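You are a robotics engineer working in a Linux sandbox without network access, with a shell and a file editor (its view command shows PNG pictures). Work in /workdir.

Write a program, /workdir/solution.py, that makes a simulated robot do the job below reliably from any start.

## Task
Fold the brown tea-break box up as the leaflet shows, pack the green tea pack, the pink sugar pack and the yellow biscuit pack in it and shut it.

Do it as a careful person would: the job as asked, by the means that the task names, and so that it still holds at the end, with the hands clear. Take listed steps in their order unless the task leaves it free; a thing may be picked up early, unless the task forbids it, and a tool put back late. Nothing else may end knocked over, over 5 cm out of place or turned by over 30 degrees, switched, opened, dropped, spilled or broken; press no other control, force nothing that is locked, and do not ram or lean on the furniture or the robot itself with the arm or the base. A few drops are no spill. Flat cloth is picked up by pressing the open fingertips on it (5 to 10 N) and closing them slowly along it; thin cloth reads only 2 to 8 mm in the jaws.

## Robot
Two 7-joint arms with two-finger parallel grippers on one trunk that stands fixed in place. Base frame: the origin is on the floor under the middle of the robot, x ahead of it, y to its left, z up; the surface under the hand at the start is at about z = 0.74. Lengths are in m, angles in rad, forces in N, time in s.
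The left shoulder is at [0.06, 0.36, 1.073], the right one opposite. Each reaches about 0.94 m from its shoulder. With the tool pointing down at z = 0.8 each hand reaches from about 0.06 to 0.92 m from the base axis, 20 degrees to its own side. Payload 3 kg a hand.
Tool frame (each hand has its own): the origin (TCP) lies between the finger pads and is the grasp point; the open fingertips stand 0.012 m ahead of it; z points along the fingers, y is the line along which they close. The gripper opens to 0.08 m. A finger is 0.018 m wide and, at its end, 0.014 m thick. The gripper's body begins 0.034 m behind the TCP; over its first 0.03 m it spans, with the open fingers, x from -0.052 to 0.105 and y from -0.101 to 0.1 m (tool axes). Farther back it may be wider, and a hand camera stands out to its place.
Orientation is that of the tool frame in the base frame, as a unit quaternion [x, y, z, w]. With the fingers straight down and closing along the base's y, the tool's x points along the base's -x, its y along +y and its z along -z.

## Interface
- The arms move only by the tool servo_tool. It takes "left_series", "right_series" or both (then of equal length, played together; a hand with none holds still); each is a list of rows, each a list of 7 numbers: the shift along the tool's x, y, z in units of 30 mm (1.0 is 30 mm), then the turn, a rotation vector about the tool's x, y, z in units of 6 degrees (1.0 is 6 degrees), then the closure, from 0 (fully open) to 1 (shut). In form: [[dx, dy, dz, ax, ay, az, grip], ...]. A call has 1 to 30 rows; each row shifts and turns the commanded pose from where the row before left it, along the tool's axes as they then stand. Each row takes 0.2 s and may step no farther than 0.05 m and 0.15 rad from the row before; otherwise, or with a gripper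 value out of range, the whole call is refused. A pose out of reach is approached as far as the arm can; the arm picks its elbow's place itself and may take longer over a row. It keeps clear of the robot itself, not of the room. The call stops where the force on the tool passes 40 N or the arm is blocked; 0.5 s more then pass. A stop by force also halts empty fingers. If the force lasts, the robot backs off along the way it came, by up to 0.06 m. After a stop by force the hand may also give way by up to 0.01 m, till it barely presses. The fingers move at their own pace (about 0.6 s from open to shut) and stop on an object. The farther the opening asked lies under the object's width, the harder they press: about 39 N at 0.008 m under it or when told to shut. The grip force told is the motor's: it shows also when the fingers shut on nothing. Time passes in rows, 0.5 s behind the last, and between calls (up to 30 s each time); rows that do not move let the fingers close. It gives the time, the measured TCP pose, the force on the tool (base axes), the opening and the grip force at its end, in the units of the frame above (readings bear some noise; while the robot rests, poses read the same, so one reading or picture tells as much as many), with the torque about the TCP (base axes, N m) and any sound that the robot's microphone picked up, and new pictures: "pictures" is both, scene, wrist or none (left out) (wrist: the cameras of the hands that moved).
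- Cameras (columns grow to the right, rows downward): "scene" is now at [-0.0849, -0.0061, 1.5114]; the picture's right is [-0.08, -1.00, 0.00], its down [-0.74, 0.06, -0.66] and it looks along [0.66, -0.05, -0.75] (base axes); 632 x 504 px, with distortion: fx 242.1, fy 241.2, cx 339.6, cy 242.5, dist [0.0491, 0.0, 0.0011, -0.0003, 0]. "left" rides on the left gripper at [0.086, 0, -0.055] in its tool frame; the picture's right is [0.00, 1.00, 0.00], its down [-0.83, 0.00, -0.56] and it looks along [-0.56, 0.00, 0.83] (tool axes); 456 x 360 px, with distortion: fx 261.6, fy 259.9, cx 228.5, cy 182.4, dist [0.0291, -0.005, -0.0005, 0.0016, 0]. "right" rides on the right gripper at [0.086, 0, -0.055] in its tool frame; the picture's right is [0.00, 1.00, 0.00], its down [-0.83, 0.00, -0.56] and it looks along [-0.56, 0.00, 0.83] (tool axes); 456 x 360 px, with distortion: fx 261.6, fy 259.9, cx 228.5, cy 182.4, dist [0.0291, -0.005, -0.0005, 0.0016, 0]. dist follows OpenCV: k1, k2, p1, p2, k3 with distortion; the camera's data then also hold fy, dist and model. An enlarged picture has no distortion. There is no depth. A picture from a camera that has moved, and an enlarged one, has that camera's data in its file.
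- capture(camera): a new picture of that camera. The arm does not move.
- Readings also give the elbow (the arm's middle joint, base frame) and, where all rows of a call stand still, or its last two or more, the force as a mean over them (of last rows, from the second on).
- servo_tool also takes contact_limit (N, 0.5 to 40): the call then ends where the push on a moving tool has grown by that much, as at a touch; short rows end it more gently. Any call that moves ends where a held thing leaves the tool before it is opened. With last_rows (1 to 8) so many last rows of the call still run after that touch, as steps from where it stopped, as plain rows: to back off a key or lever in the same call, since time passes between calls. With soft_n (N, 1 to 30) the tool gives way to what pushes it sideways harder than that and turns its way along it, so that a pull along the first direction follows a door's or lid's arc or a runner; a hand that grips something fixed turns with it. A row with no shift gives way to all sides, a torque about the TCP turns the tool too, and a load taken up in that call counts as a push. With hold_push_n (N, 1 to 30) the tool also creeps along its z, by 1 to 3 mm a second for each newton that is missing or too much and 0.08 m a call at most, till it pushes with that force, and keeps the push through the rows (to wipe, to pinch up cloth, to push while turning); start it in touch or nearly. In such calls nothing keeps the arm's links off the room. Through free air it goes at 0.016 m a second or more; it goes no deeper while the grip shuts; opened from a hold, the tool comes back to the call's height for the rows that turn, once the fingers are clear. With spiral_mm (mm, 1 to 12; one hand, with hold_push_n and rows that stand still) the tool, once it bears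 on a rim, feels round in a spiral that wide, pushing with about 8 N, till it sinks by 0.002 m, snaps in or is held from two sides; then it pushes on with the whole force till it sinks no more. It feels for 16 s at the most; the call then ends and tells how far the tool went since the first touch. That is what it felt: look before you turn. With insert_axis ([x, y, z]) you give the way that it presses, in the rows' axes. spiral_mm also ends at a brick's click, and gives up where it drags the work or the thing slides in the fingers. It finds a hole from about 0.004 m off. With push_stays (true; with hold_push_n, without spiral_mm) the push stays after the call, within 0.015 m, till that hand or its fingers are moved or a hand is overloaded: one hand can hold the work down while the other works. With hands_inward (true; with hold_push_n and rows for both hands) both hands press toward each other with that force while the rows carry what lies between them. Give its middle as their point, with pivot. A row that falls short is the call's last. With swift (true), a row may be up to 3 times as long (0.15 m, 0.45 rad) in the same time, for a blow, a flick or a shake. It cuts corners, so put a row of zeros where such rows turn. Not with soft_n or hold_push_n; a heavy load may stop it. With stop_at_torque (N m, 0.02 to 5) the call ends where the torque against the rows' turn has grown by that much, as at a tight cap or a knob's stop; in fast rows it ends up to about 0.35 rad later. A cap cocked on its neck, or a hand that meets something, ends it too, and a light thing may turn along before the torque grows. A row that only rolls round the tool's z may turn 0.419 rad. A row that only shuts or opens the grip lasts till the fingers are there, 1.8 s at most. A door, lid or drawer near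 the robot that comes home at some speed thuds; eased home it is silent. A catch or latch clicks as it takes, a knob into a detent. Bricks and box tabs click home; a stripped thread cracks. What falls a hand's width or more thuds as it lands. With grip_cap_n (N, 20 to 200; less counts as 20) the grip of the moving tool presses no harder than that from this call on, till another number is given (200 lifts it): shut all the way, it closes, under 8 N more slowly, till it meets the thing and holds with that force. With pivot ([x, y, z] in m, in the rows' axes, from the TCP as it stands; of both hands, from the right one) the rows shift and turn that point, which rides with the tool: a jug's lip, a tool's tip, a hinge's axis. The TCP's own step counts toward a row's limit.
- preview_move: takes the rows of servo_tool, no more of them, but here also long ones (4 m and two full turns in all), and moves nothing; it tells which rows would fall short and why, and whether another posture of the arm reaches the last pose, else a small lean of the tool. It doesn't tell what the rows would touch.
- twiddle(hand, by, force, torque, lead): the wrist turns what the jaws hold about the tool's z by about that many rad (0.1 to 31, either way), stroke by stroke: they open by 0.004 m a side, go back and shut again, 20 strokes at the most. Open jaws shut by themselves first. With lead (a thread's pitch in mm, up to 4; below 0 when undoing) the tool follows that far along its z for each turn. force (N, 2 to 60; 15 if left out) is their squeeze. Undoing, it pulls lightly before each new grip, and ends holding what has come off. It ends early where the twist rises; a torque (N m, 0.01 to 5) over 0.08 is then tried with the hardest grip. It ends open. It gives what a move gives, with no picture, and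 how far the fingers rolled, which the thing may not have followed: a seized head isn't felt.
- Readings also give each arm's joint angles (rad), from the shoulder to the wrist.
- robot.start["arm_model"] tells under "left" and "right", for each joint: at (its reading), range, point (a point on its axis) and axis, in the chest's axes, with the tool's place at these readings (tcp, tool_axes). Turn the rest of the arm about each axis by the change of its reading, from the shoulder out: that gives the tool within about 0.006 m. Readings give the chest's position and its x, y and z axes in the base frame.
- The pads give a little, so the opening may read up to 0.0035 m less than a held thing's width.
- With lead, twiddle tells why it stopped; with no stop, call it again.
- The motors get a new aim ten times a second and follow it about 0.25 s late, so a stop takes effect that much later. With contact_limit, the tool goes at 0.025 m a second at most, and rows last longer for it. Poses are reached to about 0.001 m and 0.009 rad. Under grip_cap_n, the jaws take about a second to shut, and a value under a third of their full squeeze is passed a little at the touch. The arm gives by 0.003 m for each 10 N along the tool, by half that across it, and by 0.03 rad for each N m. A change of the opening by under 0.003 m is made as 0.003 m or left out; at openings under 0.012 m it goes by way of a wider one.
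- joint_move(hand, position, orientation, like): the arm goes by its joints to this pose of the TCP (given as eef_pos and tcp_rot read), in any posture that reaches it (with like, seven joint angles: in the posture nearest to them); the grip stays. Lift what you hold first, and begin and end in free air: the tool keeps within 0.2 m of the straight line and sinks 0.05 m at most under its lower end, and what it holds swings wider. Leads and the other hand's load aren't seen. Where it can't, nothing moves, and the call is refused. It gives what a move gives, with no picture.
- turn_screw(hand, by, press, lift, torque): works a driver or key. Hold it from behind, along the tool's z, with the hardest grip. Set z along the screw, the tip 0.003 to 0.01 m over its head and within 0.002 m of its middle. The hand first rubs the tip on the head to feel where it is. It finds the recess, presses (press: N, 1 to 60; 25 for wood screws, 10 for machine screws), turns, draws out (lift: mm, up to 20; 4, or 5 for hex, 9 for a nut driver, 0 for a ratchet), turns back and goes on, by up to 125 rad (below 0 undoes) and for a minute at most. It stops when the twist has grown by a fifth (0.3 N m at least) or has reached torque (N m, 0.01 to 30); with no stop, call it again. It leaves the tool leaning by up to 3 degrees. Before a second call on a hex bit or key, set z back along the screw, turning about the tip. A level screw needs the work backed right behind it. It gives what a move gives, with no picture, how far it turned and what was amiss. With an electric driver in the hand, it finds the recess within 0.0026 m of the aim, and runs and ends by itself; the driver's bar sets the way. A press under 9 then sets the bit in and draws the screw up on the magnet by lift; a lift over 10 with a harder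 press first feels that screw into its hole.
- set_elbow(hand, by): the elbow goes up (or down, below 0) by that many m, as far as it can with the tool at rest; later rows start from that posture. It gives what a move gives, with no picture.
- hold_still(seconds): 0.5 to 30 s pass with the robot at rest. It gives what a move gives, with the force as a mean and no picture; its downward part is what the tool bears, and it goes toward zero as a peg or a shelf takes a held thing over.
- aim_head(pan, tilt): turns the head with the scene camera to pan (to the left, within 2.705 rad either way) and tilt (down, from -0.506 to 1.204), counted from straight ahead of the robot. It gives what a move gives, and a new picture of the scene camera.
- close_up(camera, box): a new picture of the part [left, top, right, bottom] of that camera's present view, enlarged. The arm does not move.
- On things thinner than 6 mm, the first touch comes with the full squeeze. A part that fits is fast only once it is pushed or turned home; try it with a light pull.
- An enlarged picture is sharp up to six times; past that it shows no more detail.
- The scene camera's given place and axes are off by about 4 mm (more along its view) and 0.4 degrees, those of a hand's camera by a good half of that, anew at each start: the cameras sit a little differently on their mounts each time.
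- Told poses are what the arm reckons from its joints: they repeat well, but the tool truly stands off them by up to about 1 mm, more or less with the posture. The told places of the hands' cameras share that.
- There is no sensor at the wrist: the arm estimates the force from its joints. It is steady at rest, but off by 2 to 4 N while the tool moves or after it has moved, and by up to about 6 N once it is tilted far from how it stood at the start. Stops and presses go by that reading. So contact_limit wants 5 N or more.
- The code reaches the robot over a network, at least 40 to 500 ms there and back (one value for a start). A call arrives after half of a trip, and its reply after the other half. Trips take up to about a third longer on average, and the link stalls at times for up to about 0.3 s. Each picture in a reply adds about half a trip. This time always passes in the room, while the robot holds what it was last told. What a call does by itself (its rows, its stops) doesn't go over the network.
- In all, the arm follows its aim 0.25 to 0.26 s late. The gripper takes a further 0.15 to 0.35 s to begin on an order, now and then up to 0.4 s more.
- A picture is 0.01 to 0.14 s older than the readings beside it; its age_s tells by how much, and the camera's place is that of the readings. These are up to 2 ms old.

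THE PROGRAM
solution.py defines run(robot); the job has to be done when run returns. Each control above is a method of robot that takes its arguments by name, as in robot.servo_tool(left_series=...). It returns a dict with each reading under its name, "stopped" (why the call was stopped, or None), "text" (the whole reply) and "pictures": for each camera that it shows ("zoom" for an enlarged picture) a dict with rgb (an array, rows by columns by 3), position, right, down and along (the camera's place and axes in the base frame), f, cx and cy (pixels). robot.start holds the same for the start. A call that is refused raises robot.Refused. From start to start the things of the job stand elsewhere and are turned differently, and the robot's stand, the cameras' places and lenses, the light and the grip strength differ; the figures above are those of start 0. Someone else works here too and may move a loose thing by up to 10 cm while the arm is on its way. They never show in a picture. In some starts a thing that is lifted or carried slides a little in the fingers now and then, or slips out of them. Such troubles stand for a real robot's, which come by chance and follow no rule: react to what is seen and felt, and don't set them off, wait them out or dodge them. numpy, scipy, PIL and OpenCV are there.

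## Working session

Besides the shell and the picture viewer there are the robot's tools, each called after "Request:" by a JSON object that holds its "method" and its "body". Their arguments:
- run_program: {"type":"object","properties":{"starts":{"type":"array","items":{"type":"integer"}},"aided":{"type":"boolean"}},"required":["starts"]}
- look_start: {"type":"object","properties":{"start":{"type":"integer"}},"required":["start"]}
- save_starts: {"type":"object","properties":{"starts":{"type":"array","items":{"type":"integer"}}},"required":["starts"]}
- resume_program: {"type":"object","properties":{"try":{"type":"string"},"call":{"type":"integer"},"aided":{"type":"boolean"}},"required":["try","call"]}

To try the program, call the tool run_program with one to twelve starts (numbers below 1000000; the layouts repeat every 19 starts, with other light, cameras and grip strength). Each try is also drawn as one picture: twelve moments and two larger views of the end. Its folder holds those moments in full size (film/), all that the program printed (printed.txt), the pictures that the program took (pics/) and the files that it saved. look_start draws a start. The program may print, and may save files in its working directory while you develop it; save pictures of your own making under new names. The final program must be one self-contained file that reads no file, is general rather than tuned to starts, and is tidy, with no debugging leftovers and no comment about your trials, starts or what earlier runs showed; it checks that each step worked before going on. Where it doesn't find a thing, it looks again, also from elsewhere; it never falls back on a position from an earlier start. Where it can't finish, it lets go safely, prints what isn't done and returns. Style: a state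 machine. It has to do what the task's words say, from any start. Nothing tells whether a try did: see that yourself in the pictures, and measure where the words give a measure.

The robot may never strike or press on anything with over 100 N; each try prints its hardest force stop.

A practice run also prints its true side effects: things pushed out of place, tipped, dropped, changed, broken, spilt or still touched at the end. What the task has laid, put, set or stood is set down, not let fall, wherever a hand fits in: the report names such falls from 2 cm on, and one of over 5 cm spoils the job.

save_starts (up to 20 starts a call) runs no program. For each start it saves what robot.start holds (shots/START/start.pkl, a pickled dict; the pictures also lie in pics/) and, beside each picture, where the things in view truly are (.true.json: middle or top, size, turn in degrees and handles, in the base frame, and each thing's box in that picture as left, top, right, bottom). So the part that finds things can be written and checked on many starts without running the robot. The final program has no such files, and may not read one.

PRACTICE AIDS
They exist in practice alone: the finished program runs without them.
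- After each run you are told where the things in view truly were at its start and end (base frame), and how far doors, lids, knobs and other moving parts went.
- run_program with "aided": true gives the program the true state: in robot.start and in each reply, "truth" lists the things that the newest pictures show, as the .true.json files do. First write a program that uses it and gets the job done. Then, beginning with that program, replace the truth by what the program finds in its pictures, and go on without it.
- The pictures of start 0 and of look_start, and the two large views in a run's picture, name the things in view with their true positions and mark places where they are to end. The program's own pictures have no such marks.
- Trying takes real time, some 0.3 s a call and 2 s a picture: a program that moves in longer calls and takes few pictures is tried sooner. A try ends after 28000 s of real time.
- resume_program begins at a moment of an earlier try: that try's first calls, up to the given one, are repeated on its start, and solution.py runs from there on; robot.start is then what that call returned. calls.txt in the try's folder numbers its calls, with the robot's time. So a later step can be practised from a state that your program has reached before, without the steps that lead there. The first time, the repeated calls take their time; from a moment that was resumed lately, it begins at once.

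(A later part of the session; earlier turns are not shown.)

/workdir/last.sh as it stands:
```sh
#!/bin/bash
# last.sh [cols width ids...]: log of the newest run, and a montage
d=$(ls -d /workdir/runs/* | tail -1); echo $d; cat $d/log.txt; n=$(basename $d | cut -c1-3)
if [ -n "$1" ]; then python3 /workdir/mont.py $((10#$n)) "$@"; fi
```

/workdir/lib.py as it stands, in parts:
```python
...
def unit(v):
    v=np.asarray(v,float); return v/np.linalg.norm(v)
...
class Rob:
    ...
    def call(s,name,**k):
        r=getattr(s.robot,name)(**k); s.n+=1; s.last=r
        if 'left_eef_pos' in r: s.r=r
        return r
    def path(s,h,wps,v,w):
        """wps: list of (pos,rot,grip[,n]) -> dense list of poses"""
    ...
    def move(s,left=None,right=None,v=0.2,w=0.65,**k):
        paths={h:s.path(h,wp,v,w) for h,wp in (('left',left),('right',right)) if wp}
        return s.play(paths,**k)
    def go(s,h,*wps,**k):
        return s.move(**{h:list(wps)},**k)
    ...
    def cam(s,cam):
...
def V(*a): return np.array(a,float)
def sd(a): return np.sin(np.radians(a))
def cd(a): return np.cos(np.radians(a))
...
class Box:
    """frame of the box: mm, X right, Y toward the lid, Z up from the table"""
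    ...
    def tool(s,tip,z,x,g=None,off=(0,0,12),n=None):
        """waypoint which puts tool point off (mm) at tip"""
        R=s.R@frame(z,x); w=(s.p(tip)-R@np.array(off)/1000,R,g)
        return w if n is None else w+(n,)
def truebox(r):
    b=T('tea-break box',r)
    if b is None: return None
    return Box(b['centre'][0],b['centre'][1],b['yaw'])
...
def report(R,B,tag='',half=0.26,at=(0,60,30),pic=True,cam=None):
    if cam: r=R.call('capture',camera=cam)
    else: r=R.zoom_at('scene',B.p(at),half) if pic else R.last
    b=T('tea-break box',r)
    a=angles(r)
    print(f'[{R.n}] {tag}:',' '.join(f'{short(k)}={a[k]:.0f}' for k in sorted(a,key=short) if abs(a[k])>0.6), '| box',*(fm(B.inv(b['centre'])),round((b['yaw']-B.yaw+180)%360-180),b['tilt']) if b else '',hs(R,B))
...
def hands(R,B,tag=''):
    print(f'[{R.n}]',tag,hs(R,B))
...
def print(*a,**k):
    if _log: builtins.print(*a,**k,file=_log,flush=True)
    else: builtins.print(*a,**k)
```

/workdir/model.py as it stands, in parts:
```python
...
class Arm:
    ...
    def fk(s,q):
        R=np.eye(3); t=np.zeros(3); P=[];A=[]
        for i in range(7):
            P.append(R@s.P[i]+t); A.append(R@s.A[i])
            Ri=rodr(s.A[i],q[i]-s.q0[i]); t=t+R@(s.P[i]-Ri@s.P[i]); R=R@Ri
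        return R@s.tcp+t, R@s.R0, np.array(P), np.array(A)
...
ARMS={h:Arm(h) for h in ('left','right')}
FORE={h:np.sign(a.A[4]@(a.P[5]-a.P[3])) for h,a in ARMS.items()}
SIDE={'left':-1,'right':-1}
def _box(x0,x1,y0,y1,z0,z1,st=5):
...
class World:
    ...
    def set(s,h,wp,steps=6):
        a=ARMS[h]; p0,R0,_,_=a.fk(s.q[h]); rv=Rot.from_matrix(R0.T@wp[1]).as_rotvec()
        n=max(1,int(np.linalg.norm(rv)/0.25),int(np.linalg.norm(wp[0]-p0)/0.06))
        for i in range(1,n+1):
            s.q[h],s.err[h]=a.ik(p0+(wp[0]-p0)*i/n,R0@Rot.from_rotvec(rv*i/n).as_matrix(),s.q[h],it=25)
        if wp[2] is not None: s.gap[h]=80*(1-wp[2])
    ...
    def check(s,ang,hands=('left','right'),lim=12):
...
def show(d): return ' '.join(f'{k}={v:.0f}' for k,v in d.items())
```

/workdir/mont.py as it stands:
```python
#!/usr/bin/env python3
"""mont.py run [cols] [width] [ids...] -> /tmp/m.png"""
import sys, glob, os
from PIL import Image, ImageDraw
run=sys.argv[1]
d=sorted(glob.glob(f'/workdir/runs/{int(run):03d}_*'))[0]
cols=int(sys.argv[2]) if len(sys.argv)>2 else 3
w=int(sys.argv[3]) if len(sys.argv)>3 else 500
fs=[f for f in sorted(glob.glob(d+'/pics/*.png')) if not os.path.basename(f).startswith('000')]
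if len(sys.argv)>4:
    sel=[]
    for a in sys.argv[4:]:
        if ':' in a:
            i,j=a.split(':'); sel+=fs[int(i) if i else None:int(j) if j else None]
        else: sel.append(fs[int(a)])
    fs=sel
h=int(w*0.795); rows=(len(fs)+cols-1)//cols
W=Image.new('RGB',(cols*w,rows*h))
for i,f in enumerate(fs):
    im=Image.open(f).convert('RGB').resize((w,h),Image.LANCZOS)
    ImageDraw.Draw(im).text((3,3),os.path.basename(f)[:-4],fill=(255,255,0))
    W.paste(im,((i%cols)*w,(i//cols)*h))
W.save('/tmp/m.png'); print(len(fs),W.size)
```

```bash
cd /workdir; ./last.sh
```

```text
/workdir/runs/017_start1
[2] pin 15 0 pos 45 | l(-33.2,-4.7,5.5) F(-0,-4,11) g79.9 | r(36.4,-138.6,2.6) F(1,0,1)
[3] -121 | l(-33.2,-4.7,5.5) F(0,-4,10) g79.9 | r(36.8,-135.3,2.8) F(1,-2,-0)
[4] -119 | l(-33.1,-4.2,5.5) F(0,-2,10) g79.9 | r(37.3,-134.5,2.5) F(1,-4,0)
[5] -117 | l(-33.5,-3.7,5.3) F(1,-0,9) g79.9 | r(37.4,-132.2,2.5) F(3,-5,1)
  STOPPED: stopped in row 1 (left hand): the force on the tool passed its limit at 40 N (the readings are from after the stop); the commanded pose is now the mea
[6] -115 | l(-33.8,-4.2,5.4) F(1,-2,1) g79.9 | r(37.3,-131.7,2.8) F(1,-2,1)
[8] :  | box (0,4,1) 0 0 | l(-33.9,-3.9,5.4) F(1,-2,-0) g79.9 | r(37.4,-139.9,6.1) F(1,1,-1)
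[11] pin 15 0 stay 45 | l(-32.2,-3.2,5.3) F(-4,-5,10) g79.9 | r(37.5,-138.4,2.2) F(1,-0,2)
[12] -121 | l(-32.2,-3.2,5.3) F(-3,-5,10) g79.9 | r(36.7,-135.6,2.3) F(1,-1,2)
[13] -119 | l(-32.2,-3.2,5.3) F(-3,-4,10) g79.9 | r(36.8,-134.9,2.3) F(1,-5,2)
[14] -117 | l(-32.2,-3.2,5.3) F(-4,-4,10) g79.9 | r(36.8,-134.8,2.4) F(1,-9,3)
[15] -115 | l(-32.2,-3.2,5.3) F(-4,-4,10) g79.9 | r(36.9,-134.8,2.4) F(1,-14,4)
[16] -113 | l(-32.2,-3.2,5.3) F(-3,-4,10) g79.9 | r(36.9,-134.7,2.5) F(1,-16,4)
[18] :  | box (0,0,1) 0 0 | l(-32.1,-3.2,5.3) F(-3,-4,10) g79.9 | r(37.3,-140.2,6.6) F(-0,-0,1)
[20] pin 0 0 pos 70 | l(-32.4,-6.0,3.1) F(-4,-6,15) g79.9 | r(62.3,-138.6,2.4) F(-0,-1,2)
[21] -121 | l(-32.4,-5.9,3.1) F(-4,-5,15) g79.9 | r(62.0,-135.9,2.5) F(1,-4,0)
[22] -119 | l(-32.4,-5.9,3.1) F(-4,-5,15) g79.9 | r(62.0,-135.8,2.5) F(-0,-6,2)
[23] -117 | l(-32.4,-5.9,3.1) F(-4,-5,15) g79.9 | r(62.1,-135.7,2.5) F(-0,-11,3)
[24] -115 | l(-32.4,-5.9,3.1) F(-4,-5,14) g79.9 | r(62.2,-135.7,2.6) F(-0,-16,4)
[25] -113 | l(-32.4,-5.9,3.1) F(-4,-5,14) g79.9 | r(62.1,-135.6,2.6) F(2,-20,5)
[27] :  | box (0,1,1) 0 0 | l(-32.3,-5.9,3.1) F(-4,-5,15) g79.9 | r(62.8,-139.9,7.1) F(1,-1,0)
[30] pin 0 0 stay 70 | l(-32.8,-5.8,3.2) F(-3,-3,12) g79.9 | r(62.5,-138.8,2.1) F(0,-1,2)
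[31] -121 | l(-32.8,-5.8,3.2) F(-3,-3,11) g79.9 | r(62.8,-136.9,2.1) F(1,-4,2)
[32] -119 | l(-32.8,-5.8,3.2) F(-3,-3,12) g79.9 | r(62.7,-136.8,2.2) F(-1,-6,3)
[33] -117 | l(-32.7,-5.8,3.2) F(-3,-2,11) g79.9 | r(62.8,-136.7,2.2) F(2,-11,4)
[34] -115 | l(-32.7,-5.8,3.2) F(-3,-3,11) g79.9 | r(62.8,-136.7,2.2) F(2,-16,5)
[35] -113 | l(-32.7,-5.8,3.2) F(-3,-2,11) g79.9 | r(62.8,-136.6,2.3) F(2,-20,6)
[37] :  | box (0,0,1) 0 0 | l(-32.7,-5.8,3.2) F(-3,-3,11) g79.9 | r(62.1,-139.7,6.6) F(1,-1,-0)
[40] pin 15 1 stay 45 | l(-33.3,-4.8,5.3) F(-1,-5,11) | r(37.3,-138.6,2.1) F(1,-0,1)
[41] -121 | l(-33.3,-4.8,5.3) F(-1,-5,11) | r(37.5,-136.2,2.2) F(1,-3,1)
[42] -119 | l(-33.3,-4.8,5.3) F(-0,-4,11) | r(37.6,-136.2,2.3) F(1,-7,2)
[43] -117 | l(-33.3,-4.8,5.3) F(-1,-4,11) | r(37.6,-136.1,2.3) F(3,-12,4)
[44] -115 | l(-33.3,-4.8,5.3) F(-0,-4,10) | r(37.6,-136.1,2.4) F(4,-14,4)
[45] -113 | l(-33.3,-4.8,5.3) F(-0,-4,10) | r(37.6,-136.0,2.4) F(3,-19,5)
[47] :  | box (0,0,1) 0 0 | l(-33.3,-4.7,5.3) F(-1,-5,11) | r(37.4,-140.1,6.5) F(0,-1,1)
```

```bash
cd /workdir; cat > solution.py <<'E'
import sys; sys.path.insert(0,'/workdir')
from lib import *
def run(robot):
    R=Rob(robot); R.cam('scene')
    B=truebox(robot.start)
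    def P(z): return B.tool((-35,-5,z),V(sd(15),0,-cd(15)),V(-1,0,0),0,off=(7,0,11.5))
    def E(y,zz): return B.tool((40,y,zz),V(-sd(20),0,-cd(20)),V(1,0,0),1,off=(9,-14,12))
    R.move(left=[P(80),P(8)],right=[E(-128,100),E(-128,10)])
    R.move(left=[P(-4)],right=[E(-123,1.0)],v=0.03); hands(R,B,'pin')
    def rep(tag): report(R,B,tag,cam='right')
    R.go('right',E(-117,1.0),v=0.01); rep('in')
    def F(a,b): return E(-59-61.5*cd(a)-1.5*sd(a)+b, 1.0+61.5*sd(a))
    for a,b in ((5,3.5),(10,3.5),(15,3.5),(20,3.5),(30,3),(40,2),(50,2),(60,2)):
        R.go('right',F(a,b),v=0.015); rep(a)
        if R.last.get('stopped'): return
E
```

```text
(no output)
```

Request:
{"method": "run_program", "body": {"starts": [1], "aided": true}}

```text
start 1: the program ran to its end; ended at 15 s after 20 calls; force stops 0; side effects: none; picture: runs/018_start1/film.png
truly, at the start (base frame, m): brown tea-break box middle [0.456, 0.022, 0.741], turned -88.0 degrees; green tea pack middle [0.764, 0.262, 0.749], turned 165.0 degrees; brown tea-break box inside top [0.46, 0.022, 0.743], turned -88.0 degrees; pink sugar pack middle [0.527, -0.311, 0.748], turned -104.0 degrees; yellow biscuit pack middle [0.62, -0.225, 0.749], turned 92.0 degrees; brown tea-break box right lid wing middle [0.639, -0.088, 0.741], turned to 0.0 degrees (shut 90.0, open 0.0); brown tea-break box right inner wall middle [0.462, -0.182, 0.741], turned to 0.0 degrees (shut 90.0, open 0.0); brown tea-break box right back ear middle [0.549, -0.102, 0.741], turned to 0.0 degrees (shut 90.0, open 0.0); brown tea-break box left back ear middle [0.541, 0.15, 0.741], turned to 0.0 degrees (shut 90.0, open 0.0); brown tea-break box right wall top middle [0.461, -0.148, 0.741], turned to 0.0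 degrees (shut 90.0, open 0.0); brown tea-break box left lid wing middle [0.633, 0.142, 0.741], turned to 0.0 degrees (shut 90.0, open 0.0); brown tea-break box left outer wall middle [0.452, 0.157, 0.741], turned to -0.0 degrees (shut 90.0, open 0.0); brown tea-break box left wall top middle [0.451, 0.191, 0.741], turned to 0.0 degrees (shut 90.0, open 0.0); brown tea-break box back wall middle [0.547, 0.024, 0.741], turned to -0.0 degrees (shut 90.0, open 0.0); brown tea-break box right outer wall middle [0.46, -0.113, 0.741], turned to -0.0 degrees (shut 90.0, open 0.0); brown tea-break box left inner wall middle [0.45, 0.226, 0.741], turned to 0.0 degrees (shut 90.0, open 0.0)
truly, at the end (base frame, m): brown tea-break box middle [0.457, 0.022, 0.741], turned -88.0 degrees; green tea pack middle [0.764, 0.262, 0.749], turned 165.0 degrees; brown tea-break box inside top [0.461, 0.022, 0.743], turned -88.0 degrees; pink sugar pack middle [0.527, -0.311, 0.748], turned -104.0 degrees; yellow biscuit pack middle [0.62, -0.225, 0.749], turned 92.0 degrees; brown tea-break box front wall middle [0.367, 0.02, 0.742], turned to 0.0 degrees (shut 90.0, open 0.0); brown tea-break box back wall middle [0.548, 0.025, 0.741], turned to -0.0 degrees (shut 90.0, open 0.0); brown tea-break box left outer wall middle [0.453, 0.157, 0.742], turned to 0.0 degrees (shut 90.0, open 0.0); brown tea-break box right front ear middle [0.372, -0.106, 0.742], turned to 0.0 degrees (shut 90.0, open 0.0); brown tea-break box left front ear middle [0.365, 0.146, 0.742], turned to 0.0 degrees (shut 90.0, open 0.0); brown tea-break box left back ear middle [0.543, 0.151, 0.742], turned to 0.0 degrees (shut 90.0, open 0.0); brown tea-break box left wall top middle [0.452, 0.192, 0.742], turned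 to -0.0 degrees (shut 90.0, open 0.0); brown tea-break box right outer wall middle [0.461, -0.113, 0.742], turned to 0.0 degrees (shut 90.0, open 0.0); brown tea-break box left inner wall middle [0.451, 0.226, 0.742], turned to -0.0 degrees (shut 90.0, open 0.0); brown tea-break box right back ear middle [0.55, -0.101, 0.742], turned to 0.0 degrees (shut 90.0, open 0.0); brown tea-break box lid middle [0.637, 0.028, 0.741], turned to 0.0 degrees (shut 90.0, open 0.0)
truly, parts that move: brown tea-break box right lid wing turns from 90 (shut) to 0 (open) degrees: 0 at the start, 0 to 0 on the way, 0 at the end; brown tea-break box right inner wall turns from 90 (shut) to 0 (open) degrees: 0 at the start, 0 to 0 on the way, 0 at the end; brown tea-break box right back ear turns from 90 (shut) to 0 (open) degrees: 0 at the start, 0 to 0 on the way, 0 at the end; brown tea-break box left back ear turns from 90 (shut) to 0 (open) degrees: 0 at the start, 0 to 0 on the way, 0 at the end; brown tea-break box right wall top turns from 90 (shut) to 0 (open) degrees: 0 at the start, 0 to 0 on the way, 0 at the end; brown tea-break box left lid wing turns from 90 (shut) to 0 (open) degrees: 0 at the start, 0 to 0 on the way, 0 at the end; brown tea-break box left outer wall turns from 90 (shut) to 0 (open) degrees: -0 at the start, -0 to -0 on the way, 0 at the end; brown tea-break box left wall top turns from 90 (shut) to 0 (open) degrees: 0 at the start, 0 to 0 on the way, -0 at the end
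```

```bash
cd /workdir; ./last.sh
```

```text
/workdir/runs/018_start1
  STOPPED: stopped in row 16 (left hand): the arm was blocked (arm near the other arm); the commanded pose is now the measured one
  STOPPED: stopped in row 6 (left hand): the arm was blocked (hand on something outside); the commanded pose is now the measured one
[2] pin | l(-27.3,-5.4,5.5) F(-0,-2,2) g79.9 | r(31.1,-140.4,30.8) F(-0,-0,1)
  STOPPED: stopped in row 5 (left hand): the arm was blocked (hand on something outside); the commanded pose is now the measured one
[4] in:  | box (0,1,2) 0 0 | l(-29.2,-3.9,5.6) F(1,-3,-0) g79.9 | r(30.9,-138.7,26.1) F(-0,-1,0)
  STOPPED: stopped in row 1 (left hand): the arm was blocked (hand on something outside); the commanded pose is now the measured one
[6] 5:  | box (0,1,1) 0 0 | l(-29.0,-3.9,5.5) F(1,-3,-1) g79.9 | r(30.7,-138.6,26.2) F(-0,-1,1)
  STOPPED: stopped in row 2 (left hand): the arm was blocked (forearm on the other arm); the commanded pose is now the measured one
[8] 10:  | box (0,1,2) 0 0 | l(-29.5,-3.6,5.5) F(-1,-3,-0) g79.9 | r(30.6,-138.2,25.9) F(-1,-1,-0)
  STOPPED: stopped in row 1 (left hand): the arm was blocked (forearm on the other arm); the commanded pose is now the measured one
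[10] 15:  | box (0,1,1) 0 0 | l(-29.6,-3.8,5.5) F(-1,-3,-0) g79.9 | r(30.6,-138.2,25.9) F(-1,-1,0)
  STOPPED: stopped in row 2 (left hand): the arm was blocked (forearm on the other arm); the commanded pose is now the measured one
[12] 20:  | box (0,1,1) 0 0 | l(-29.7,-3.7,5.5) F(-1,-3,-1) g79.9 | r(30.4,-138.0,25.8) F(-0,-1,1)
  STOPPED: stopped in row 2 (left hand): the arm was blocked (arm near the other arm); the commanded pose is now the measured one
[14] 30:  | box (0,1,1) 0 0 | l(-29.8,-4.0,5.4) F(-1,-3,-0) g79.9 | r(30.6,-137.5,26.1) F(-1,-1,0)
  STOPPED: stopped in row 1 (left hand): the arm was blocked (forearm on the other arm); the commanded pose is now the measured one
[16] 40:  | box (0,1,1) 0 0 | l(-29.6,-4.0,5.4) F(0,-3,-1) g79.9 | r(30.6,-137.7,26.1) F(-1,-1,0)
  STOPPED: stopped in row 3 (left hand): the arm was blocked (forearm on the other arm); the commanded pose is now the measured one
[18] 50:  | box (0,1,1) 0 0 | l(-29.7,-3.3,5.7) F(-0,-3,-0) g79.9 | r(30.5,-137.0,26.8) F(0,-2,2)
  STOPPED: stopped in row 1 (left hand): the arm was blocked (arm near the other arm); the commanded pose is now the measured one
[20] 60:  | box (0,1,1) 0 0 | l(-29.8,-3.1,5.7) F(-0,-3,-0) g79.9 | r(30.7,-137.1,26.6) F(0,-2,2)
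```

View /workdir/runs/018_start1/film.png

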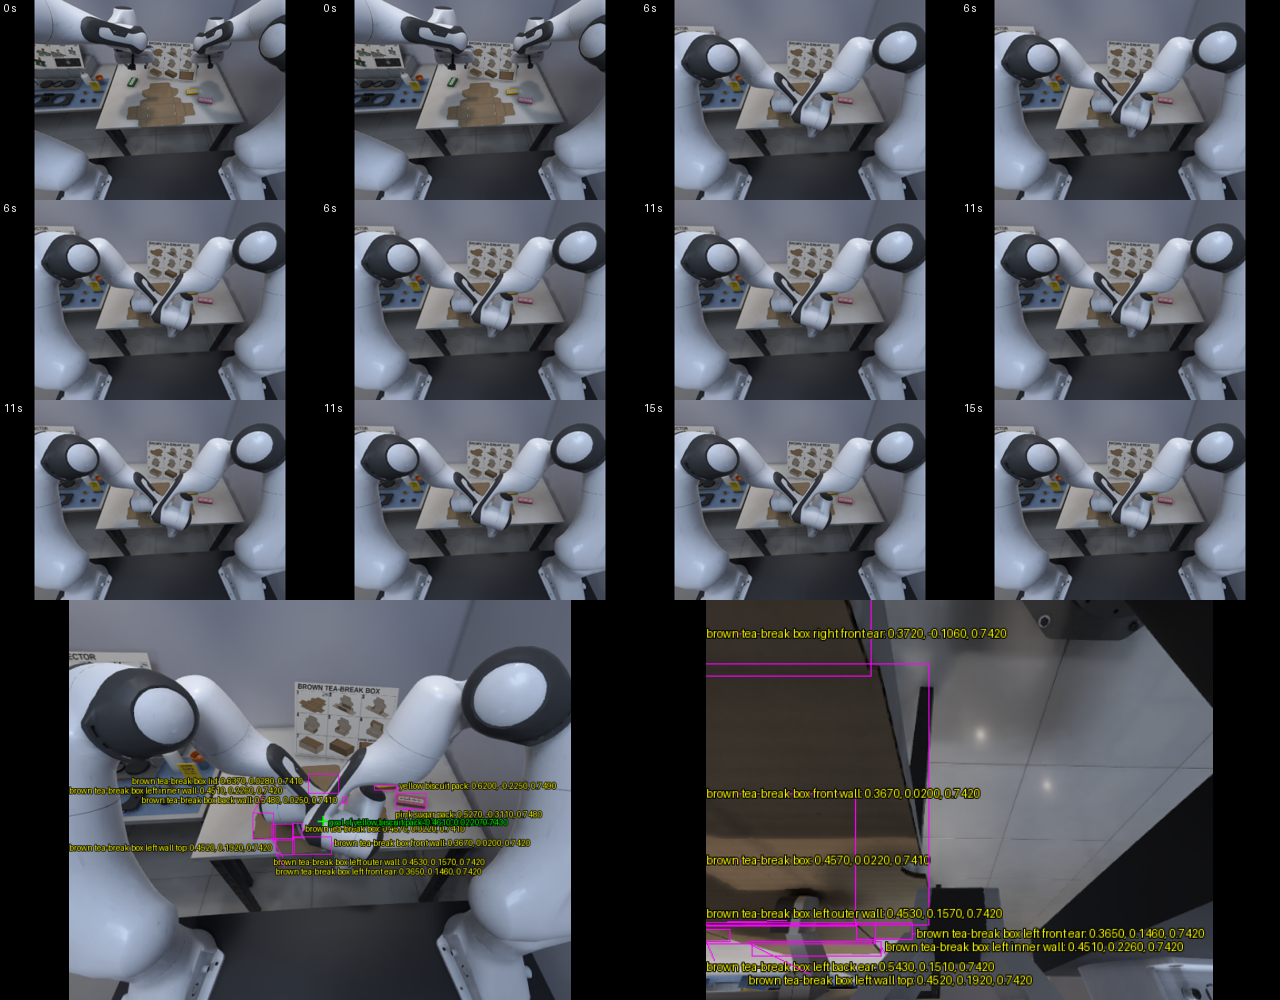

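```bash
cd /workdir; cat > t.py <<'E'
from model import *
np.set_printoptions(precision=3)
a=ARMS['right']; print(a.lim.T); print(a.q0); print(a.P); print(a.A)
q=np.array([0.089, 0.644, 0.819, 2.628, 0.763, -0.276, -1.63])
p,R,P,A=a.fk(q); print(p,R[:,2]); print(P); print(A)
print(ARMS['left'].lim.T)
E
python3 t.py; python3 -c "
from PIL import Image
import glob
f=sorted(glob.glob('/workdir/runs/018_start1/film/*'))[-1]; print(f); im=Image.open(f); print(im.size); im.crop((150,120,500,400)).resize((1050,840),Image.LANCZOS).save('/tmp/m.png')"
```

```text
[[-2.862 -1.728 -2.862  0.105 -2.862 -0.576 -3.648]
 [ 2.862  1.728  2.862  3.037  2.862  3.124  2.077]]
[ 0.125  0.049  0.083  2.242 -0.003  0.85   0.211]
[[ 0.06  -0.36   1.073]
 [ 0.06  -0.36   1.073]
 [ 0.075 -0.358  1.389]
 [ 0.156 -0.341  1.385]
 [ 0.491 -0.269  1.193]
 [ 0.491 -0.269  1.193]
 [ 0.578 -0.251  1.086]]
[[ 0.     0.     1.   ]
 [-0.125  0.992  0.   ]
 [ 0.049  0.006  0.999]
 [-0.207  0.978  0.004]
 [ 0.735  0.158 -0.66 ]
 [-0.209  0.978  0.002]
 [-0.     0.002 -1.   ]]
[ 0.323 -0.024  0.754] [-0.014  0.342 -0.94 ]
[[ 0.06  -0.36   1.073]
 [ 0.06  -0.36   1.073]
 [ 0.249 -0.343  1.326]
 [ 0.288 -0.279  1.292]
 [ 0.237 -0.093  0.95 ]
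 [ 0.237 -0.093  0.95 ]
 [ 0.324 -0.058  0.848]]
[[ 0.     0.     1.   ]
 [-0.089  0.996  0.   ]
 [ 0.598  0.053  0.8  ]
 [-0.643  0.628  0.439]
 [-0.286  0.335 -0.898]
 [ 0.027  0.939  0.342]
 [-0.014  0.342 -0.94 ]]
[[-2.862 -1.728 -2.862  0.105 -2.862 -0.576 -3.648]
 [ 2.862  1.728  2.862  3.037  2.862  3.124  2.077]]
/workdir/runs/018_start1/film/11_15s.png
(640, 400)
```

View /tmp/m.png

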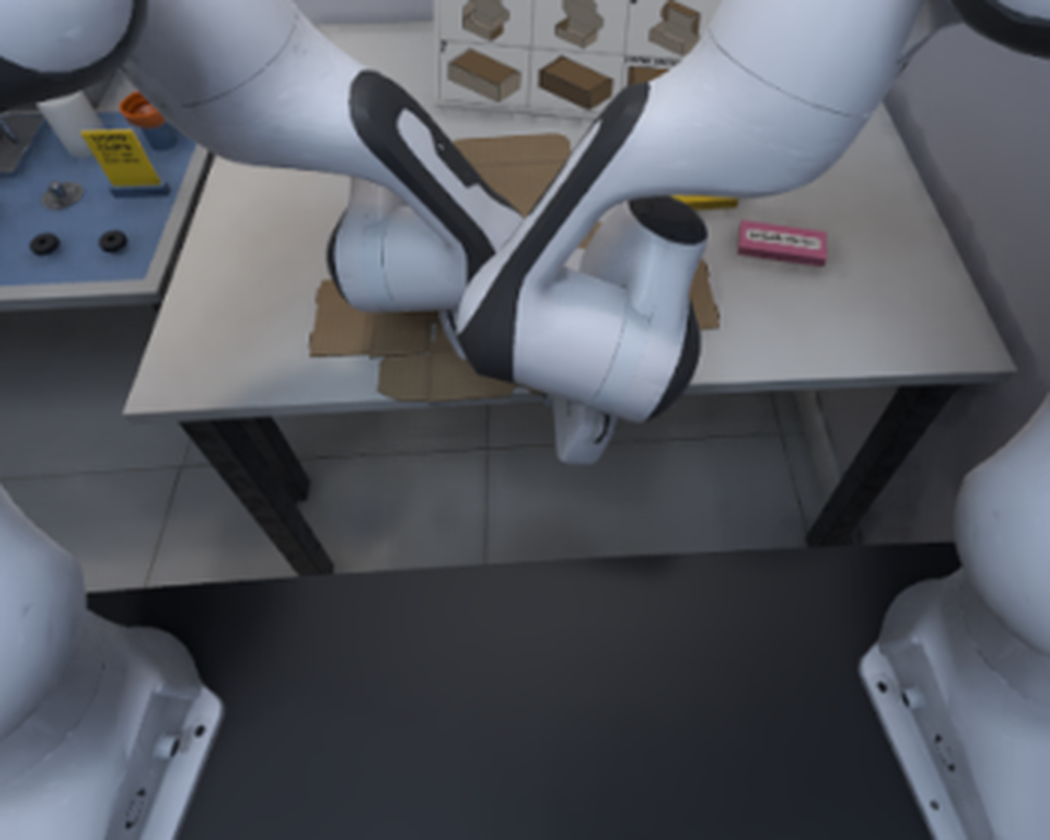

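```bash
cd /workdir; python3 - <<'E'
import re
s=open('model.py').read()
s=s.replace("SIDE={'left':-1,'right':-1}","SIDE={h:np.sign(a.A[5][1])*(1 if h=='right' else -1) for h,a in ARMS.items()}")
open('model.py','w').write(s)
E
cat > t.py <<'E'
from model import *
print(SIDE, FORE)
B=Box(.456,.022,-88)
for xl,xr in ((-35,40),(-40,45)):
    W=World(B)
    P=lambda z:B.tool((xl,-5,z),V(sd(15),0,-cd(15)),V(-1,0,0),0,off=(7,0,11.5))
    E=lambda y,zz: B.tool((xr,y,zz),V(-sd(20),0,-cd(20)),V(1,0,0),1,off=(9,-14,12))
    W.set('left',P(3)); W.set('right',E(-124,1)); print(show(W.check({})), W.q['right'].round(2).tolist())
W=World(B)
n=unit([0.34,0.94,0]); t=V(n[1],-n[0],0)
W.set('left',B.tool((10,-10,3),V(sd(15),0,-cd(15)),V(-1,0,0),0,off=(7,0,11.5)))
for a in (0,30,60,75,90):
    W.set('right',B.tool((115,59+160*cd(a),1+160*sd(a)),V(0,0,-1),t,1,off=(0,14,12))); print(a,show(W.check({'B':a})))
E
python3 t.py
```

```text
{'left': np.float64(-1.0), 'right': np.float64(1.0)} {'left': np.float64(-1.0), 'right': np.float64(1.0)}
l.tip-base=-1 l.tip-F=-1 r.tip-F=2 LR.cw-body=30 [0.12, 0.63, 0.81, 2.63, 0.73, -0.27, -1.58]
l.tip-base=-1 l.tip-F=-1 r.tip-F=2 LR.arm-arm=35 [0.09, 0.64, 0.83, 2.63, 0.78, -0.28, -1.63]
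0 l.tip-base=-1 l.tip-F=-1 r.tip-rLw=-1 LR.body-body=68
30 l.tip-base=-1 l.tip-F=-1 r.tip-rLw=-1 LR.body-body=60
60 l.body-B=-1 l.body-L=-1 l.tip-base=-1 l.tip-F=-1 r.cw-Tuck=-1 r.tip-rLw=-1 LR.arm-body=76
75 l.body-B=-1 l.body-L=-1 l.tip-base=-1 l.tip-F=-1 l.flare-B=11 r.body-Tuck=10 r.cw-Tuck=-1 r.tip-rLw=-1 r.flare-L=12 LR.arm-body=60
90 l.body-B=-0 l.body-L=-0 l.tip-base=-1 l.tip-F=-1 l.flare-B=1 l.flare-L=12 r.body-Tuck=5 r.cw-Tuck=11 r.tip-rLw=-1 r.flare-L=12 LR.arm-body=55
```

```bash
cd /workdir; cat > solution.py <<'E'
import sys; sys.path.insert(0,'/workdir')
from lib import *
def run(robot):
    R=Rob(robot); R.cam('scene')
    B=truebox(robot.start)
    n=unit([0.34,0.94,0]); t=V(n[1],-n[0],0); Z=V(0,0,1)
    def P(z): return B.tool((0,-15,z),V(0,0,-1),V(0,-1,0),0)
    def E(a,b,dz=0,r=158.5):
        e=V(120,59+r*cd(a)+1.5*sd(a),1.0+r*sd(a)+dz)-b*n
        return B.tool(e,-sd(22)*t-cd(22)*Z,t,1,off=(9,14,12))
    R.move(left=[P(80),P(8)],right=[E(0,-6,100),E(0,-6,10)])
    R.move(left=[P(-3)],right=[E(0,-4)],v=0.03); hands(R,B,'pin')
    def rep(tag): report(R,B,tag,cam='left')
    R.go('right',E(0,3),v=0.01); rep('in')
    for a,b in ((2,3),(5,3.5),(10,4),(20,4),(30,4),(45,4),(60,4)):
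        R.go('right',E(a,b),v=0.025)
        if R.last.get('stopped'): return
        rep(a)
    R.go('right',E(60,-30),E(45,-50),E(30,-40,-30),v=0.1); rep('released')
    R.call('hold_still',seconds=10); rep('later')
E
```

```text
(no output)
```

Request:
{"method": "run_program", "body": {"starts": [1], "aided": true}}

```text
start 1: the program ran to its end; ended at 32 s after 22 calls; force stops 0; side effects: tea mailer is still touched; picture: runs/019_start1/film.png
truly, at the start (base frame, m): brown tea-break box middle [0.456, 0.022, 0.741], turned -88.0 degrees; green tea pack middle [0.764, 0.262, 0.749], turned 165.0 degrees; brown tea-break box inside top [0.46, 0.022, 0.743], turned -88.0 degrees; pink sugar pack middle [0.527, -0.311, 0.748], turned -104.0 degrees; yellow biscuit pack middle [0.62, -0.225, 0.749], turned 92.0 degrees; brown tea-break box right lid wing middle [0.639, -0.088, 0.741], turned to 0.0 degrees (shut 90.0, open 0.0); brown tea-break box right inner wall middle [0.462, -0.182, 0.741], turned to 0.0 degrees (shut 90.0, open 0.0); brown tea-break box right back ear middle [0.549, -0.102, 0.741], turned to 0.0 degrees (shut 90.0, open 0.0); brown tea-break box left back ear middle [0.541, 0.15, 0.741], turned to 0.0 degrees (shut 90.0, open 0.0); brown tea-break box right wall top middle [0.461, -0.148, 0.741], turned to 0.0 degrees (shut 90.0, open 0.0); brown tea-break box left lid wing middle [0.633, 0.142, 0.741], turned to 0.0 degrees (shut 90.0, open 0.0); brown tea-break box left outer wall middle [0.452, 0.157, 0.741], turned to -0.0 degrees (shut 90.0, open 0.0); brown tea-break box left wall top middle [0.451, 0.191, 0.741], turned to 0.0 degrees (shut 90.0, open 0.0); brown tea-break box back wall middle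 [0.547, 0.024, 0.741], turned to -0.0 degrees (shut 90.0, open 0.0); brown tea-break box right outer wall middle [0.46, -0.113, 0.741], turned to -0.0 degrees (shut 90.0, open 0.0); brown tea-break box left inner wall middle [0.45, 0.226, 0.741], turned to 0.0 degrees (shut 90.0, open 0.0)
truly, at the end (base frame, m): brown tea-break box middle [0.456, 0.021, 0.741], turned -89.0 degrees; brown tea-break box inside top [0.46, 0.021, 0.743], turned -89.0 degrees; pink sugar pack middle [0.527, -0.311, 0.748], turned -104.0 degrees; yellow biscuit pack middle [0.62, -0.225, 0.749], turned 92.0 degrees; brown tea-break box front wall middle [0.365, 0.019, 0.742], turned to 0.1 degrees (shut 90.0, open 0.0); brown tea-break box right lid wing middle [0.636, -0.09, 0.766], turned to -0.1 degrees (shut 90.0, open 0.0); brown tea-break box back wall middle [0.546, 0.023, 0.748], turned to 12.7 degrees (shut 90.0, open 0.0); brown tea-break box tuck flap middle [0.716, 0.028, 0.782], turned to -0.0 degrees (shut 90.0, open 0.0); brown tea-break box right outer wall middle [0.459, -0.114, 0.741], turned to 0.0 degrees (shut 90.0, open 0.0); brown tea-break box left outer wall middle [0.452, 0.156, 0.742], turned to 0.0 degrees (shut 90.0, open 0.0); brown tea-break box right front ear middle [0.37, -0.107, 0.742], turned to 0.0 degrees (shut 90.0, open 0.0); brown tea-break box left front ear middle [0.363, 0.145, 0.742], turned to 0.0 degrees (shut 90.0, open 0.0); brown tea-break box lid middle [0.633, 0.026, 0.766], turned to -1.9 degrees (shut 90.0, open 0.0); brown tea-break box right back ear middle [0.547, -0.103, 0.748], turned to -0.0 degrees (shut 90.0, open 0.0); brown tea-break box left back ear middle [0.541, 0.15, 0.748], turned to 0.0 degrees (shut 90.0, open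 0.0); box leaflet middle [0.88, -0.082, 0.873], turned -101.0 degrees
truly, parts that move: brown tea-break box right lid wing turns from 90 (shut) to 0 (open) degrees: 0 at the start, -0.1 to 12.9 on the way, -0.1 at the end; brown tea-break box right inner wall turns from 90 (shut) to 0 (open) degrees: 0 at the start, 0 to 0 on the way, 0 at the end; brown tea-break box right back ear turns from 90 (shut) to 0 (open) degrees: 0 at the start, 0 to 0 on the way, -0 at the end; brown tea-break box left back ear turns from 90 (shut) to 0 (open) degrees: 0 at the start, 0 to 0 on the way, 0 at the end; brown tea-break box right wall top turns from 90 (shut) to 0 (open) degrees: 0 at the start, 0 to 0 on the way, 0 at the end; brown tea-break box left lid wing turns from 90 (shut) to 0 (open) degrees: 0 at the start, 0 to 0 on the way, 0 at the end; brown tea-break box left outer wall turns from 90 (shut) to 0 (open) degrees: -0 at the start, -0 to -0 on the way, 0 at the end; brown tea-break box left wall top turns from 90 (shut) to 0 (open) degrees: 0 at the start, 0 to 0 on the way, 0 at the end
```

```bash
cd /workdir; ./last.sh
```

```text
/workdir/runs/019_start1
[2] pin | l(0.6,-15.0,3.3) F(-5,-6,16) g79.9 | r(118.3,237.2,5.4) F(-0,0,0)
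[4] in:  | box (1,-0,1) -1 0 | l(0.8,-15.3,3.3) F(-4,-7,17) g79.9 | r(118.1,234.0,6.2) F(3,9,0)
[6] 2: B=2 L=1 rLw=1 | box (1,-0,1) -1 0 | l(0.8,-15.4,3.3) F(-5,-7,17) g79.9 | r(118.2,233.8,11.1) F(3,5,-0)
[8] 5: B=3 L=3 rLw=2 | box (1,-0,1) -1 0 | l(0.8,-15.4,3.3) F(-5,-7,16) g79.9 | r(118.4,232.5,19.5) F(3,6,0)
[10] 10: B=6 L=6 rLw=4 | box (1,-0,1) -1 0 | l(0.8,-15.4,3.3) F(-4,-7,16) g79.9 | r(118.2,230.6,33.3) F(3,6,-1)
[12] 20: B=12 L=11 rLw=8 | box (1,-0,1) -1 0 | l(0.8,-15.4,3.3) F(-5,-7,17) g79.9 | r(117.7,222.4,59.9) F(4,6,2)
[14] 30: B=20 L=13 rLw=12 | box (1,-0,1) -1 0 | l(0.8,-15.4,3.3) F(-5,-7,17) g79.9 | r(117.5,210.6,84.9) F(2,3,0)
[16] 45: B=34 L=14 rLw=13 | box (1,-0,1) -1 0 | l(0.9,-15.4,3.3) F(-4,-7,16) g79.9 | r(116.9,185.8,117.6) F(3,2,1)
[18] 60: B=50 L=13 rLw=12 | box (1,-0,1) -1 0 | l(0.9,-15.4,3.3) F(-4,-6,16) g79.9 | r(116.4,152.9,143.2) F(2,3,3)
[20] released: B=13 L=-2 | box (1,-0,1) -1 0 | l(0.9,-15.3,3.3) F(-4,-7,17) g79.9 | r(129.8,249.5,54.4) F(1,0,0)
[22] later: B=13 L=-2 | box (1,-0,1) -1 0 | l(1.0,-15.1,3.3) F(-4,-6,16) g79.9 | r(129.9,249.6,53.9) F(1,0,0)
```

```bash
cd /workdir; cat > solution.py <<'E'
import sys; sys.path.insert(0,'/workdir')
from lib import *
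def run(robot):
    R=Rob(robot); R.cam('scene')
    B=Box(.456,.021,-89)
    n=unit([0.34,0.94,0]); t=V(n[1],-n[0],0); Z=V(0,0,1)
    def P(z): return B.tool((0,-15,z),V(0,0,-1),V(0,-1,0),0)
    def P2(z): return B.tool((-150,0,z),V(sd(25),0,-cd(25)),V(-1,0,0),0,off=(9,0,12))
    def E(a,b,dz=0,r=158.5):
        e=V(120,59+r*cd(a)+1.5*sd(a),1.0+r*sd(a)+dz)-b*n
        return B.tool(e,-sd(22)*t-cd(22)*Z,t,1,off=(9,14,12))
    def rep(tag): report(R,B,tag,cam='left')
    R.go('left',P(-3),v=0.03)
    R.go('right',E(11,-8),v=0.1); R.go('right',E(11,4),v=0.02)
    R.go('right',*[E(a,4) for a in (20,30,45,60,70,80)],v=0.05); rep(80)
    def G(a,r=140): return B.tool((112,59+r*cd(a)+1.5*sd(a),1.5+r*sd(a)-1.5*cd(a)),V(-sd(40),0,-cd(40)),V(1,0,0),1,off=(0,-14,12))
    R.go('right',*[E(a,-5) for a in (70,60,50,40)],E(30,-30),v=0.15); rep('released')
    R.go('left',P(40),P2(40),P2(8)); R.go('left',P2(-3),v=0.03)
    R.go('right',G(10),v=0.1)
    for A in (95,110,125,140,155):
        R.go('right',*[G(a) for a in range(20,A+1,5)],v=0.15); rep(A)
        R.go('right',*[G(a) for a in range(A,19,-5)],v=0.2); rep('released')
    R.call('hold_still',seconds=10); rep('later')
E
```

```text
(no output)
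```

Request:
{"method": "resume_program", "body": {"try": "019_start1", "call": 22, "aided": true}}

```text
start 1: the program ran to its end; ended at 71 s after 32 calls; force stops 1, the hardest at 43 N; side effects: tea mailer left side is still touched; picture: runs/020_start1/film.png
truly, at the start (base frame, m): brown tea-break box middle [0.456, 0.022, 0.741], turned -88.0 degrees; green tea pack middle [0.764, 0.262, 0.749], turned 165.0 degrees; brown tea-break box inside top [0.46, 0.022, 0.743], turned -88.0 degrees; pink sugar pack middle [0.527, -0.311, 0.748], turned -104.0 degrees; yellow biscuit pack middle [0.62, -0.225, 0.749], turned 92.0 degrees; brown tea-break box right lid wing middle [0.639, -0.088, 0.741], turned to 0.0 degrees (shut 90.0, open 0.0); brown tea-break box right inner wall middle [0.462, -0.182, 0.741], turned to 0.0 degrees (shut 90.0, open 0.0); brown tea-break box right back ear middle [0.549, -0.102, 0.741], turned to 0.0 degrees (shut 90.0, open 0.0); brown tea-break box left back ear middle [0.541, 0.15, 0.741], turned to 0.0 degrees (shut 90.0, open 0.0); brown tea-break box right wall top middle [0.461, -0.148, 0.741], turned to 0.0 degrees (shut 90.0, open 0.0); brown tea-break box left lid wing middle [0.633, 0.142, 0.741], turned to 0.0 degrees (shut 90.0, open 0.0); brown tea-break box left outer wall middle [0.452, 0.157, 0.741], turned to -0.0 degrees (shut 90.0, open 0.0); brown tea-break box left wall top middle [0.451, 0.191, 0.741], turned to 0.0 degrees (shut 90.0, open 0.0); brown tea-break box back wall middle [0.547, 0.024, 0.741], turned to -0.0 degrees (shut 90.0, open 0.0); brown tea-break box right outer wall middle [0.46, -0.113, 0.741], turned to -0.0 degrees (shut 90.0, open 0.0); brown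 tea-break box left inner wall middle [0.45, 0.226, 0.741], turned to 0.0 degrees (shut 90.0, open 0.0)
truly, at the end (base frame, m): brown tea-break box middle [0.421, 0.048, 0.742], turned -101.0 degrees; green tea pack middle [0.764, 0.262, 0.749], turned 165.0 degrees; brown tea-break box inside top [0.425, 0.047, 0.743], turned -101.0 degrees; pink sugar pack middle [0.527, -0.311, 0.748], turned -104.0 degrees; yellow biscuit pack middle [0.62, -0.225, 0.749], turned 92.0 degrees; brown tea-break box left outer wall middle [0.446, 0.18, 0.741], turned to -0.0 degrees (shut 90.0, open 0.0); brown tea-break box left wall top middle [0.452, 0.214, 0.742], turned to 0.7 degrees (shut 90.0, open 0.0); brown tea-break box right lid wing middle [0.564, -0.097, 0.794], turned to -1.3 degrees (shut 90.0, open 0.0); brown tea-break box left back ear middle [0.529, 0.155, 0.754], turned to -1.6 degrees (shut 90.0, open 0.0); brown tea-break box left inner wall middle [0.459, 0.248, 0.742], turned to -0.0 degrees (shut 90.0, open 0.0); brown tea-break box left front ear middle [0.357, 0.188, 0.742], turned to 0.0 degrees (shut 90.0, open 0.0); brown tea-break box tuck flap middle [0.66, 0.002, 0.831], turned to -0.0 degrees (shut 90.0, open 0.0); brown tea-break box lid middle [0.585, 0.016, 0.795], turned to -1.0 degrees (shut 90.0, open 0.0); brown tea-break box back wall middle [0.506, 0.031, 0.756], turned to 26.6 degrees (shut 90.0, open 0.0); brown tea-break box right back ear middle [0.482, -0.092, 0.755], turned to -0.0 degrees (shut 90.0, open 0.0); brown tea-break box front wall middle [0.332, 0.064, 0.742], turned to 0.1 degrees (shut 90.0, open 0.0)
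truly, parts that move: brown tea-break box right lid wing turns from 90 (shut) to 0 (open) degrees: 0 at the start, -1.5 to 12.9 on the way, -1.3 at the end; brown tea-break box right inner wall turns from 90 (shut) to 0 (open) degrees: 0 at the start, 0 to 0 on the way, 0 at the end; brown tea-break box right back ear turns from 90 (shut) to 0 (open) degrees: 0 at the start, 0 to 0 on the way, -0 at the end; brown tea-break box left back ear turns from 90 (shut) to 0 (open) degrees: 0 at the start, -2.1 to 0 on the way, -1.6 at the end; brown tea-break box right wall top turns from 90 (shut) to 0 (open) degrees: 0 at the start, 0 to 0 on the way, 0 at the end; brown tea-break box left lid wing turns from 90 (shut) to 0 (open) degrees: 0 at the start, 0 to 0 on the way, 0 at the end; brown tea-break box left outer wall turns from 90 (shut) to 0 (open) degrees: -0 at the start, -0.1 to -0 on the way, -0 at the end; brown tea-break box left wall top turns from 90 (shut) to 0 (open) degrees: 0 at the start, 0 to 1.4 on the way, 0.7 at the end
```

```bash
cd /workdir; ./last.sh
```

```text
/workdir/runs/020_start1
[5] 80: B=74 L=10 rLw=9 | box (0,0,1) 0 0 | l(0.4,-14.8,3.0) F(-7,-11,31) g79.9 | r(117.1,101.1,159.7) F(2,1,2)
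[7] released: B=25 rLw=1 | box (0,0,1) 0 0 | l(0.4,-14.7,3.0) F(-6,-11,31) g79.9 | r(127.1,241.1,83.4) F(0,-1,1)
  STOPPED: stopped in row 5 (left hand): the force on the tool passed its limit at 43 N (the readings are from after the stop); the commanded pose is now the mea
  STOPPED: stopped in row 4 (right hand): the arm was blocked; the commanded pose is now the measured one
[12] 95: B=26 L=-1 lBe=-2 lT=1 rLw=-2 | box (-21,-31,2) -9 0 | l(-144.1,-0.9,7.0) F(2,-2,1) g79.9 | r(110.1,175.0,53.3) F(0,-0,1)
  STOPPED: stopped in row 2 (right hand): the arm was blocked (forearm on something outside); the commanded pose is now the measured one
[14] released: B=26 L=-1 lBe=-2 lT=1 rLw=-1 | box (-23,-32,2) -10 0 | l(-144.4,-0.9,7.1) F(1,-2,0) g79.9 | r(109.3,173.0,54.5) F(-0,-1,0)
  STOPPED: stopped in row 4 (right hand): the arm was blocked (hand on something outside); the commanded pose is now the measured one
[16] 110: B=26 L=-1 lBe=-2 lT=1 rLw=-1 | box (-24,-33,2) -10 0 | l(-144.3,-1.0,7.0) F(2,-2,0) g79.9 | r(108.4,171.7,55.7) F(1,-1,0)
  STOPPED: stopped in row 2 (right hand): the arm was blocked; the commanded pose is now the measured one
[18] released: B=27 L=-1 lBe=-2 lT=1 rLw=-1 | box (-25,-34,2) -11 0 | l(-144.5,-0.9,7.0) F(2,-2,1) g79.9 | r(107.6,170.3,56.2) F(2,-1,1)
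  STOPPED: stopped in row 3 (right hand): the arm was blocked; the commanded pose is now the measured one
[20] 125: B=27 L=-1 lBe=-2 lT=1 rLw=-1 | box (-25,-33,2) -11 0 | l(-144.3,-0.9,7.0) F(2,-2,0) g79.9 | r(107.8,172.1,54.1) F(1,-0,2)
  STOPPED: stopped in row 2 (right hand): the arm was blocked (hand on something outside); the commanded pose is now the measured one
[22] released: B=27 L=-1 lBe=-2 lT=1 rLw=-1 | box (-27,-35,2) -12 0 | l(-144.3,-0.9,7.0) F(1,-2,1) g79.9 | r(105.9,168.5,54.6) F(1,0,2)
  STOPPED: stopped in row 3 (right hand): the arm was blocked (forearm on something outside); the commanded pose is now the measured one
[24] 140: B=27 L=-1 lBe=-2 lT=1 rLw=-1 | box (-28,-35,2) -12 0 | l(-144.6,-1.0,7.0) F(1,-2,0) g79.9 | r(107.7,173.3,51.7) F(1,-0,2)
  STOPPED: stopped in row 2 (right hand): the arm was blocked; the commanded pose is now the measured one
[26] released: B=27 L=-1 lBe=-2 lT=1 rLw=-1 | box (-27,-35,2) -12 0 | l(-144.5,-1.0,7.0) F(1,-2,0) g79.9 | r(107.2,172.5,51.7) F(1,0,2)
  STOPPED: stopped in row 3 (right hand): the arm was blocked (forearm on something outside); the commanded pose is now the measured one
[28] 155: B=27 L=-1 lBe=-2 lT=1 rLw=-1 | box (-28,-35,2) -12 0 | l(-144.5,-0.9,7.0) F(1,-2,0) g79.9 | r(108.3,175.0,51.0) F(-0,-0,-0)
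  STOPPED: stopped in row 2 (right hand): the arm was blocked; the commanded pose is now the measured one
[30] released: B=27 L=-1 lBe=-2 lT=1 rLw=-1 | box (-28,-35,2) -12 0 | l(-144.3,-0.9,7.0) F(1,-2,1) g79.9 | r(105.6,170.4,51.3) F(1,-0,0)
[32] later: B=27 L=-1 lBe=-2 lT=1 rLw=-1 | box (-28,-35,2) -12 0 | l(-144.2,-0.8,7.0) F(1,-2,1) g79.9 | r(105.6,170.4,51.3) F(1,0,0)
```

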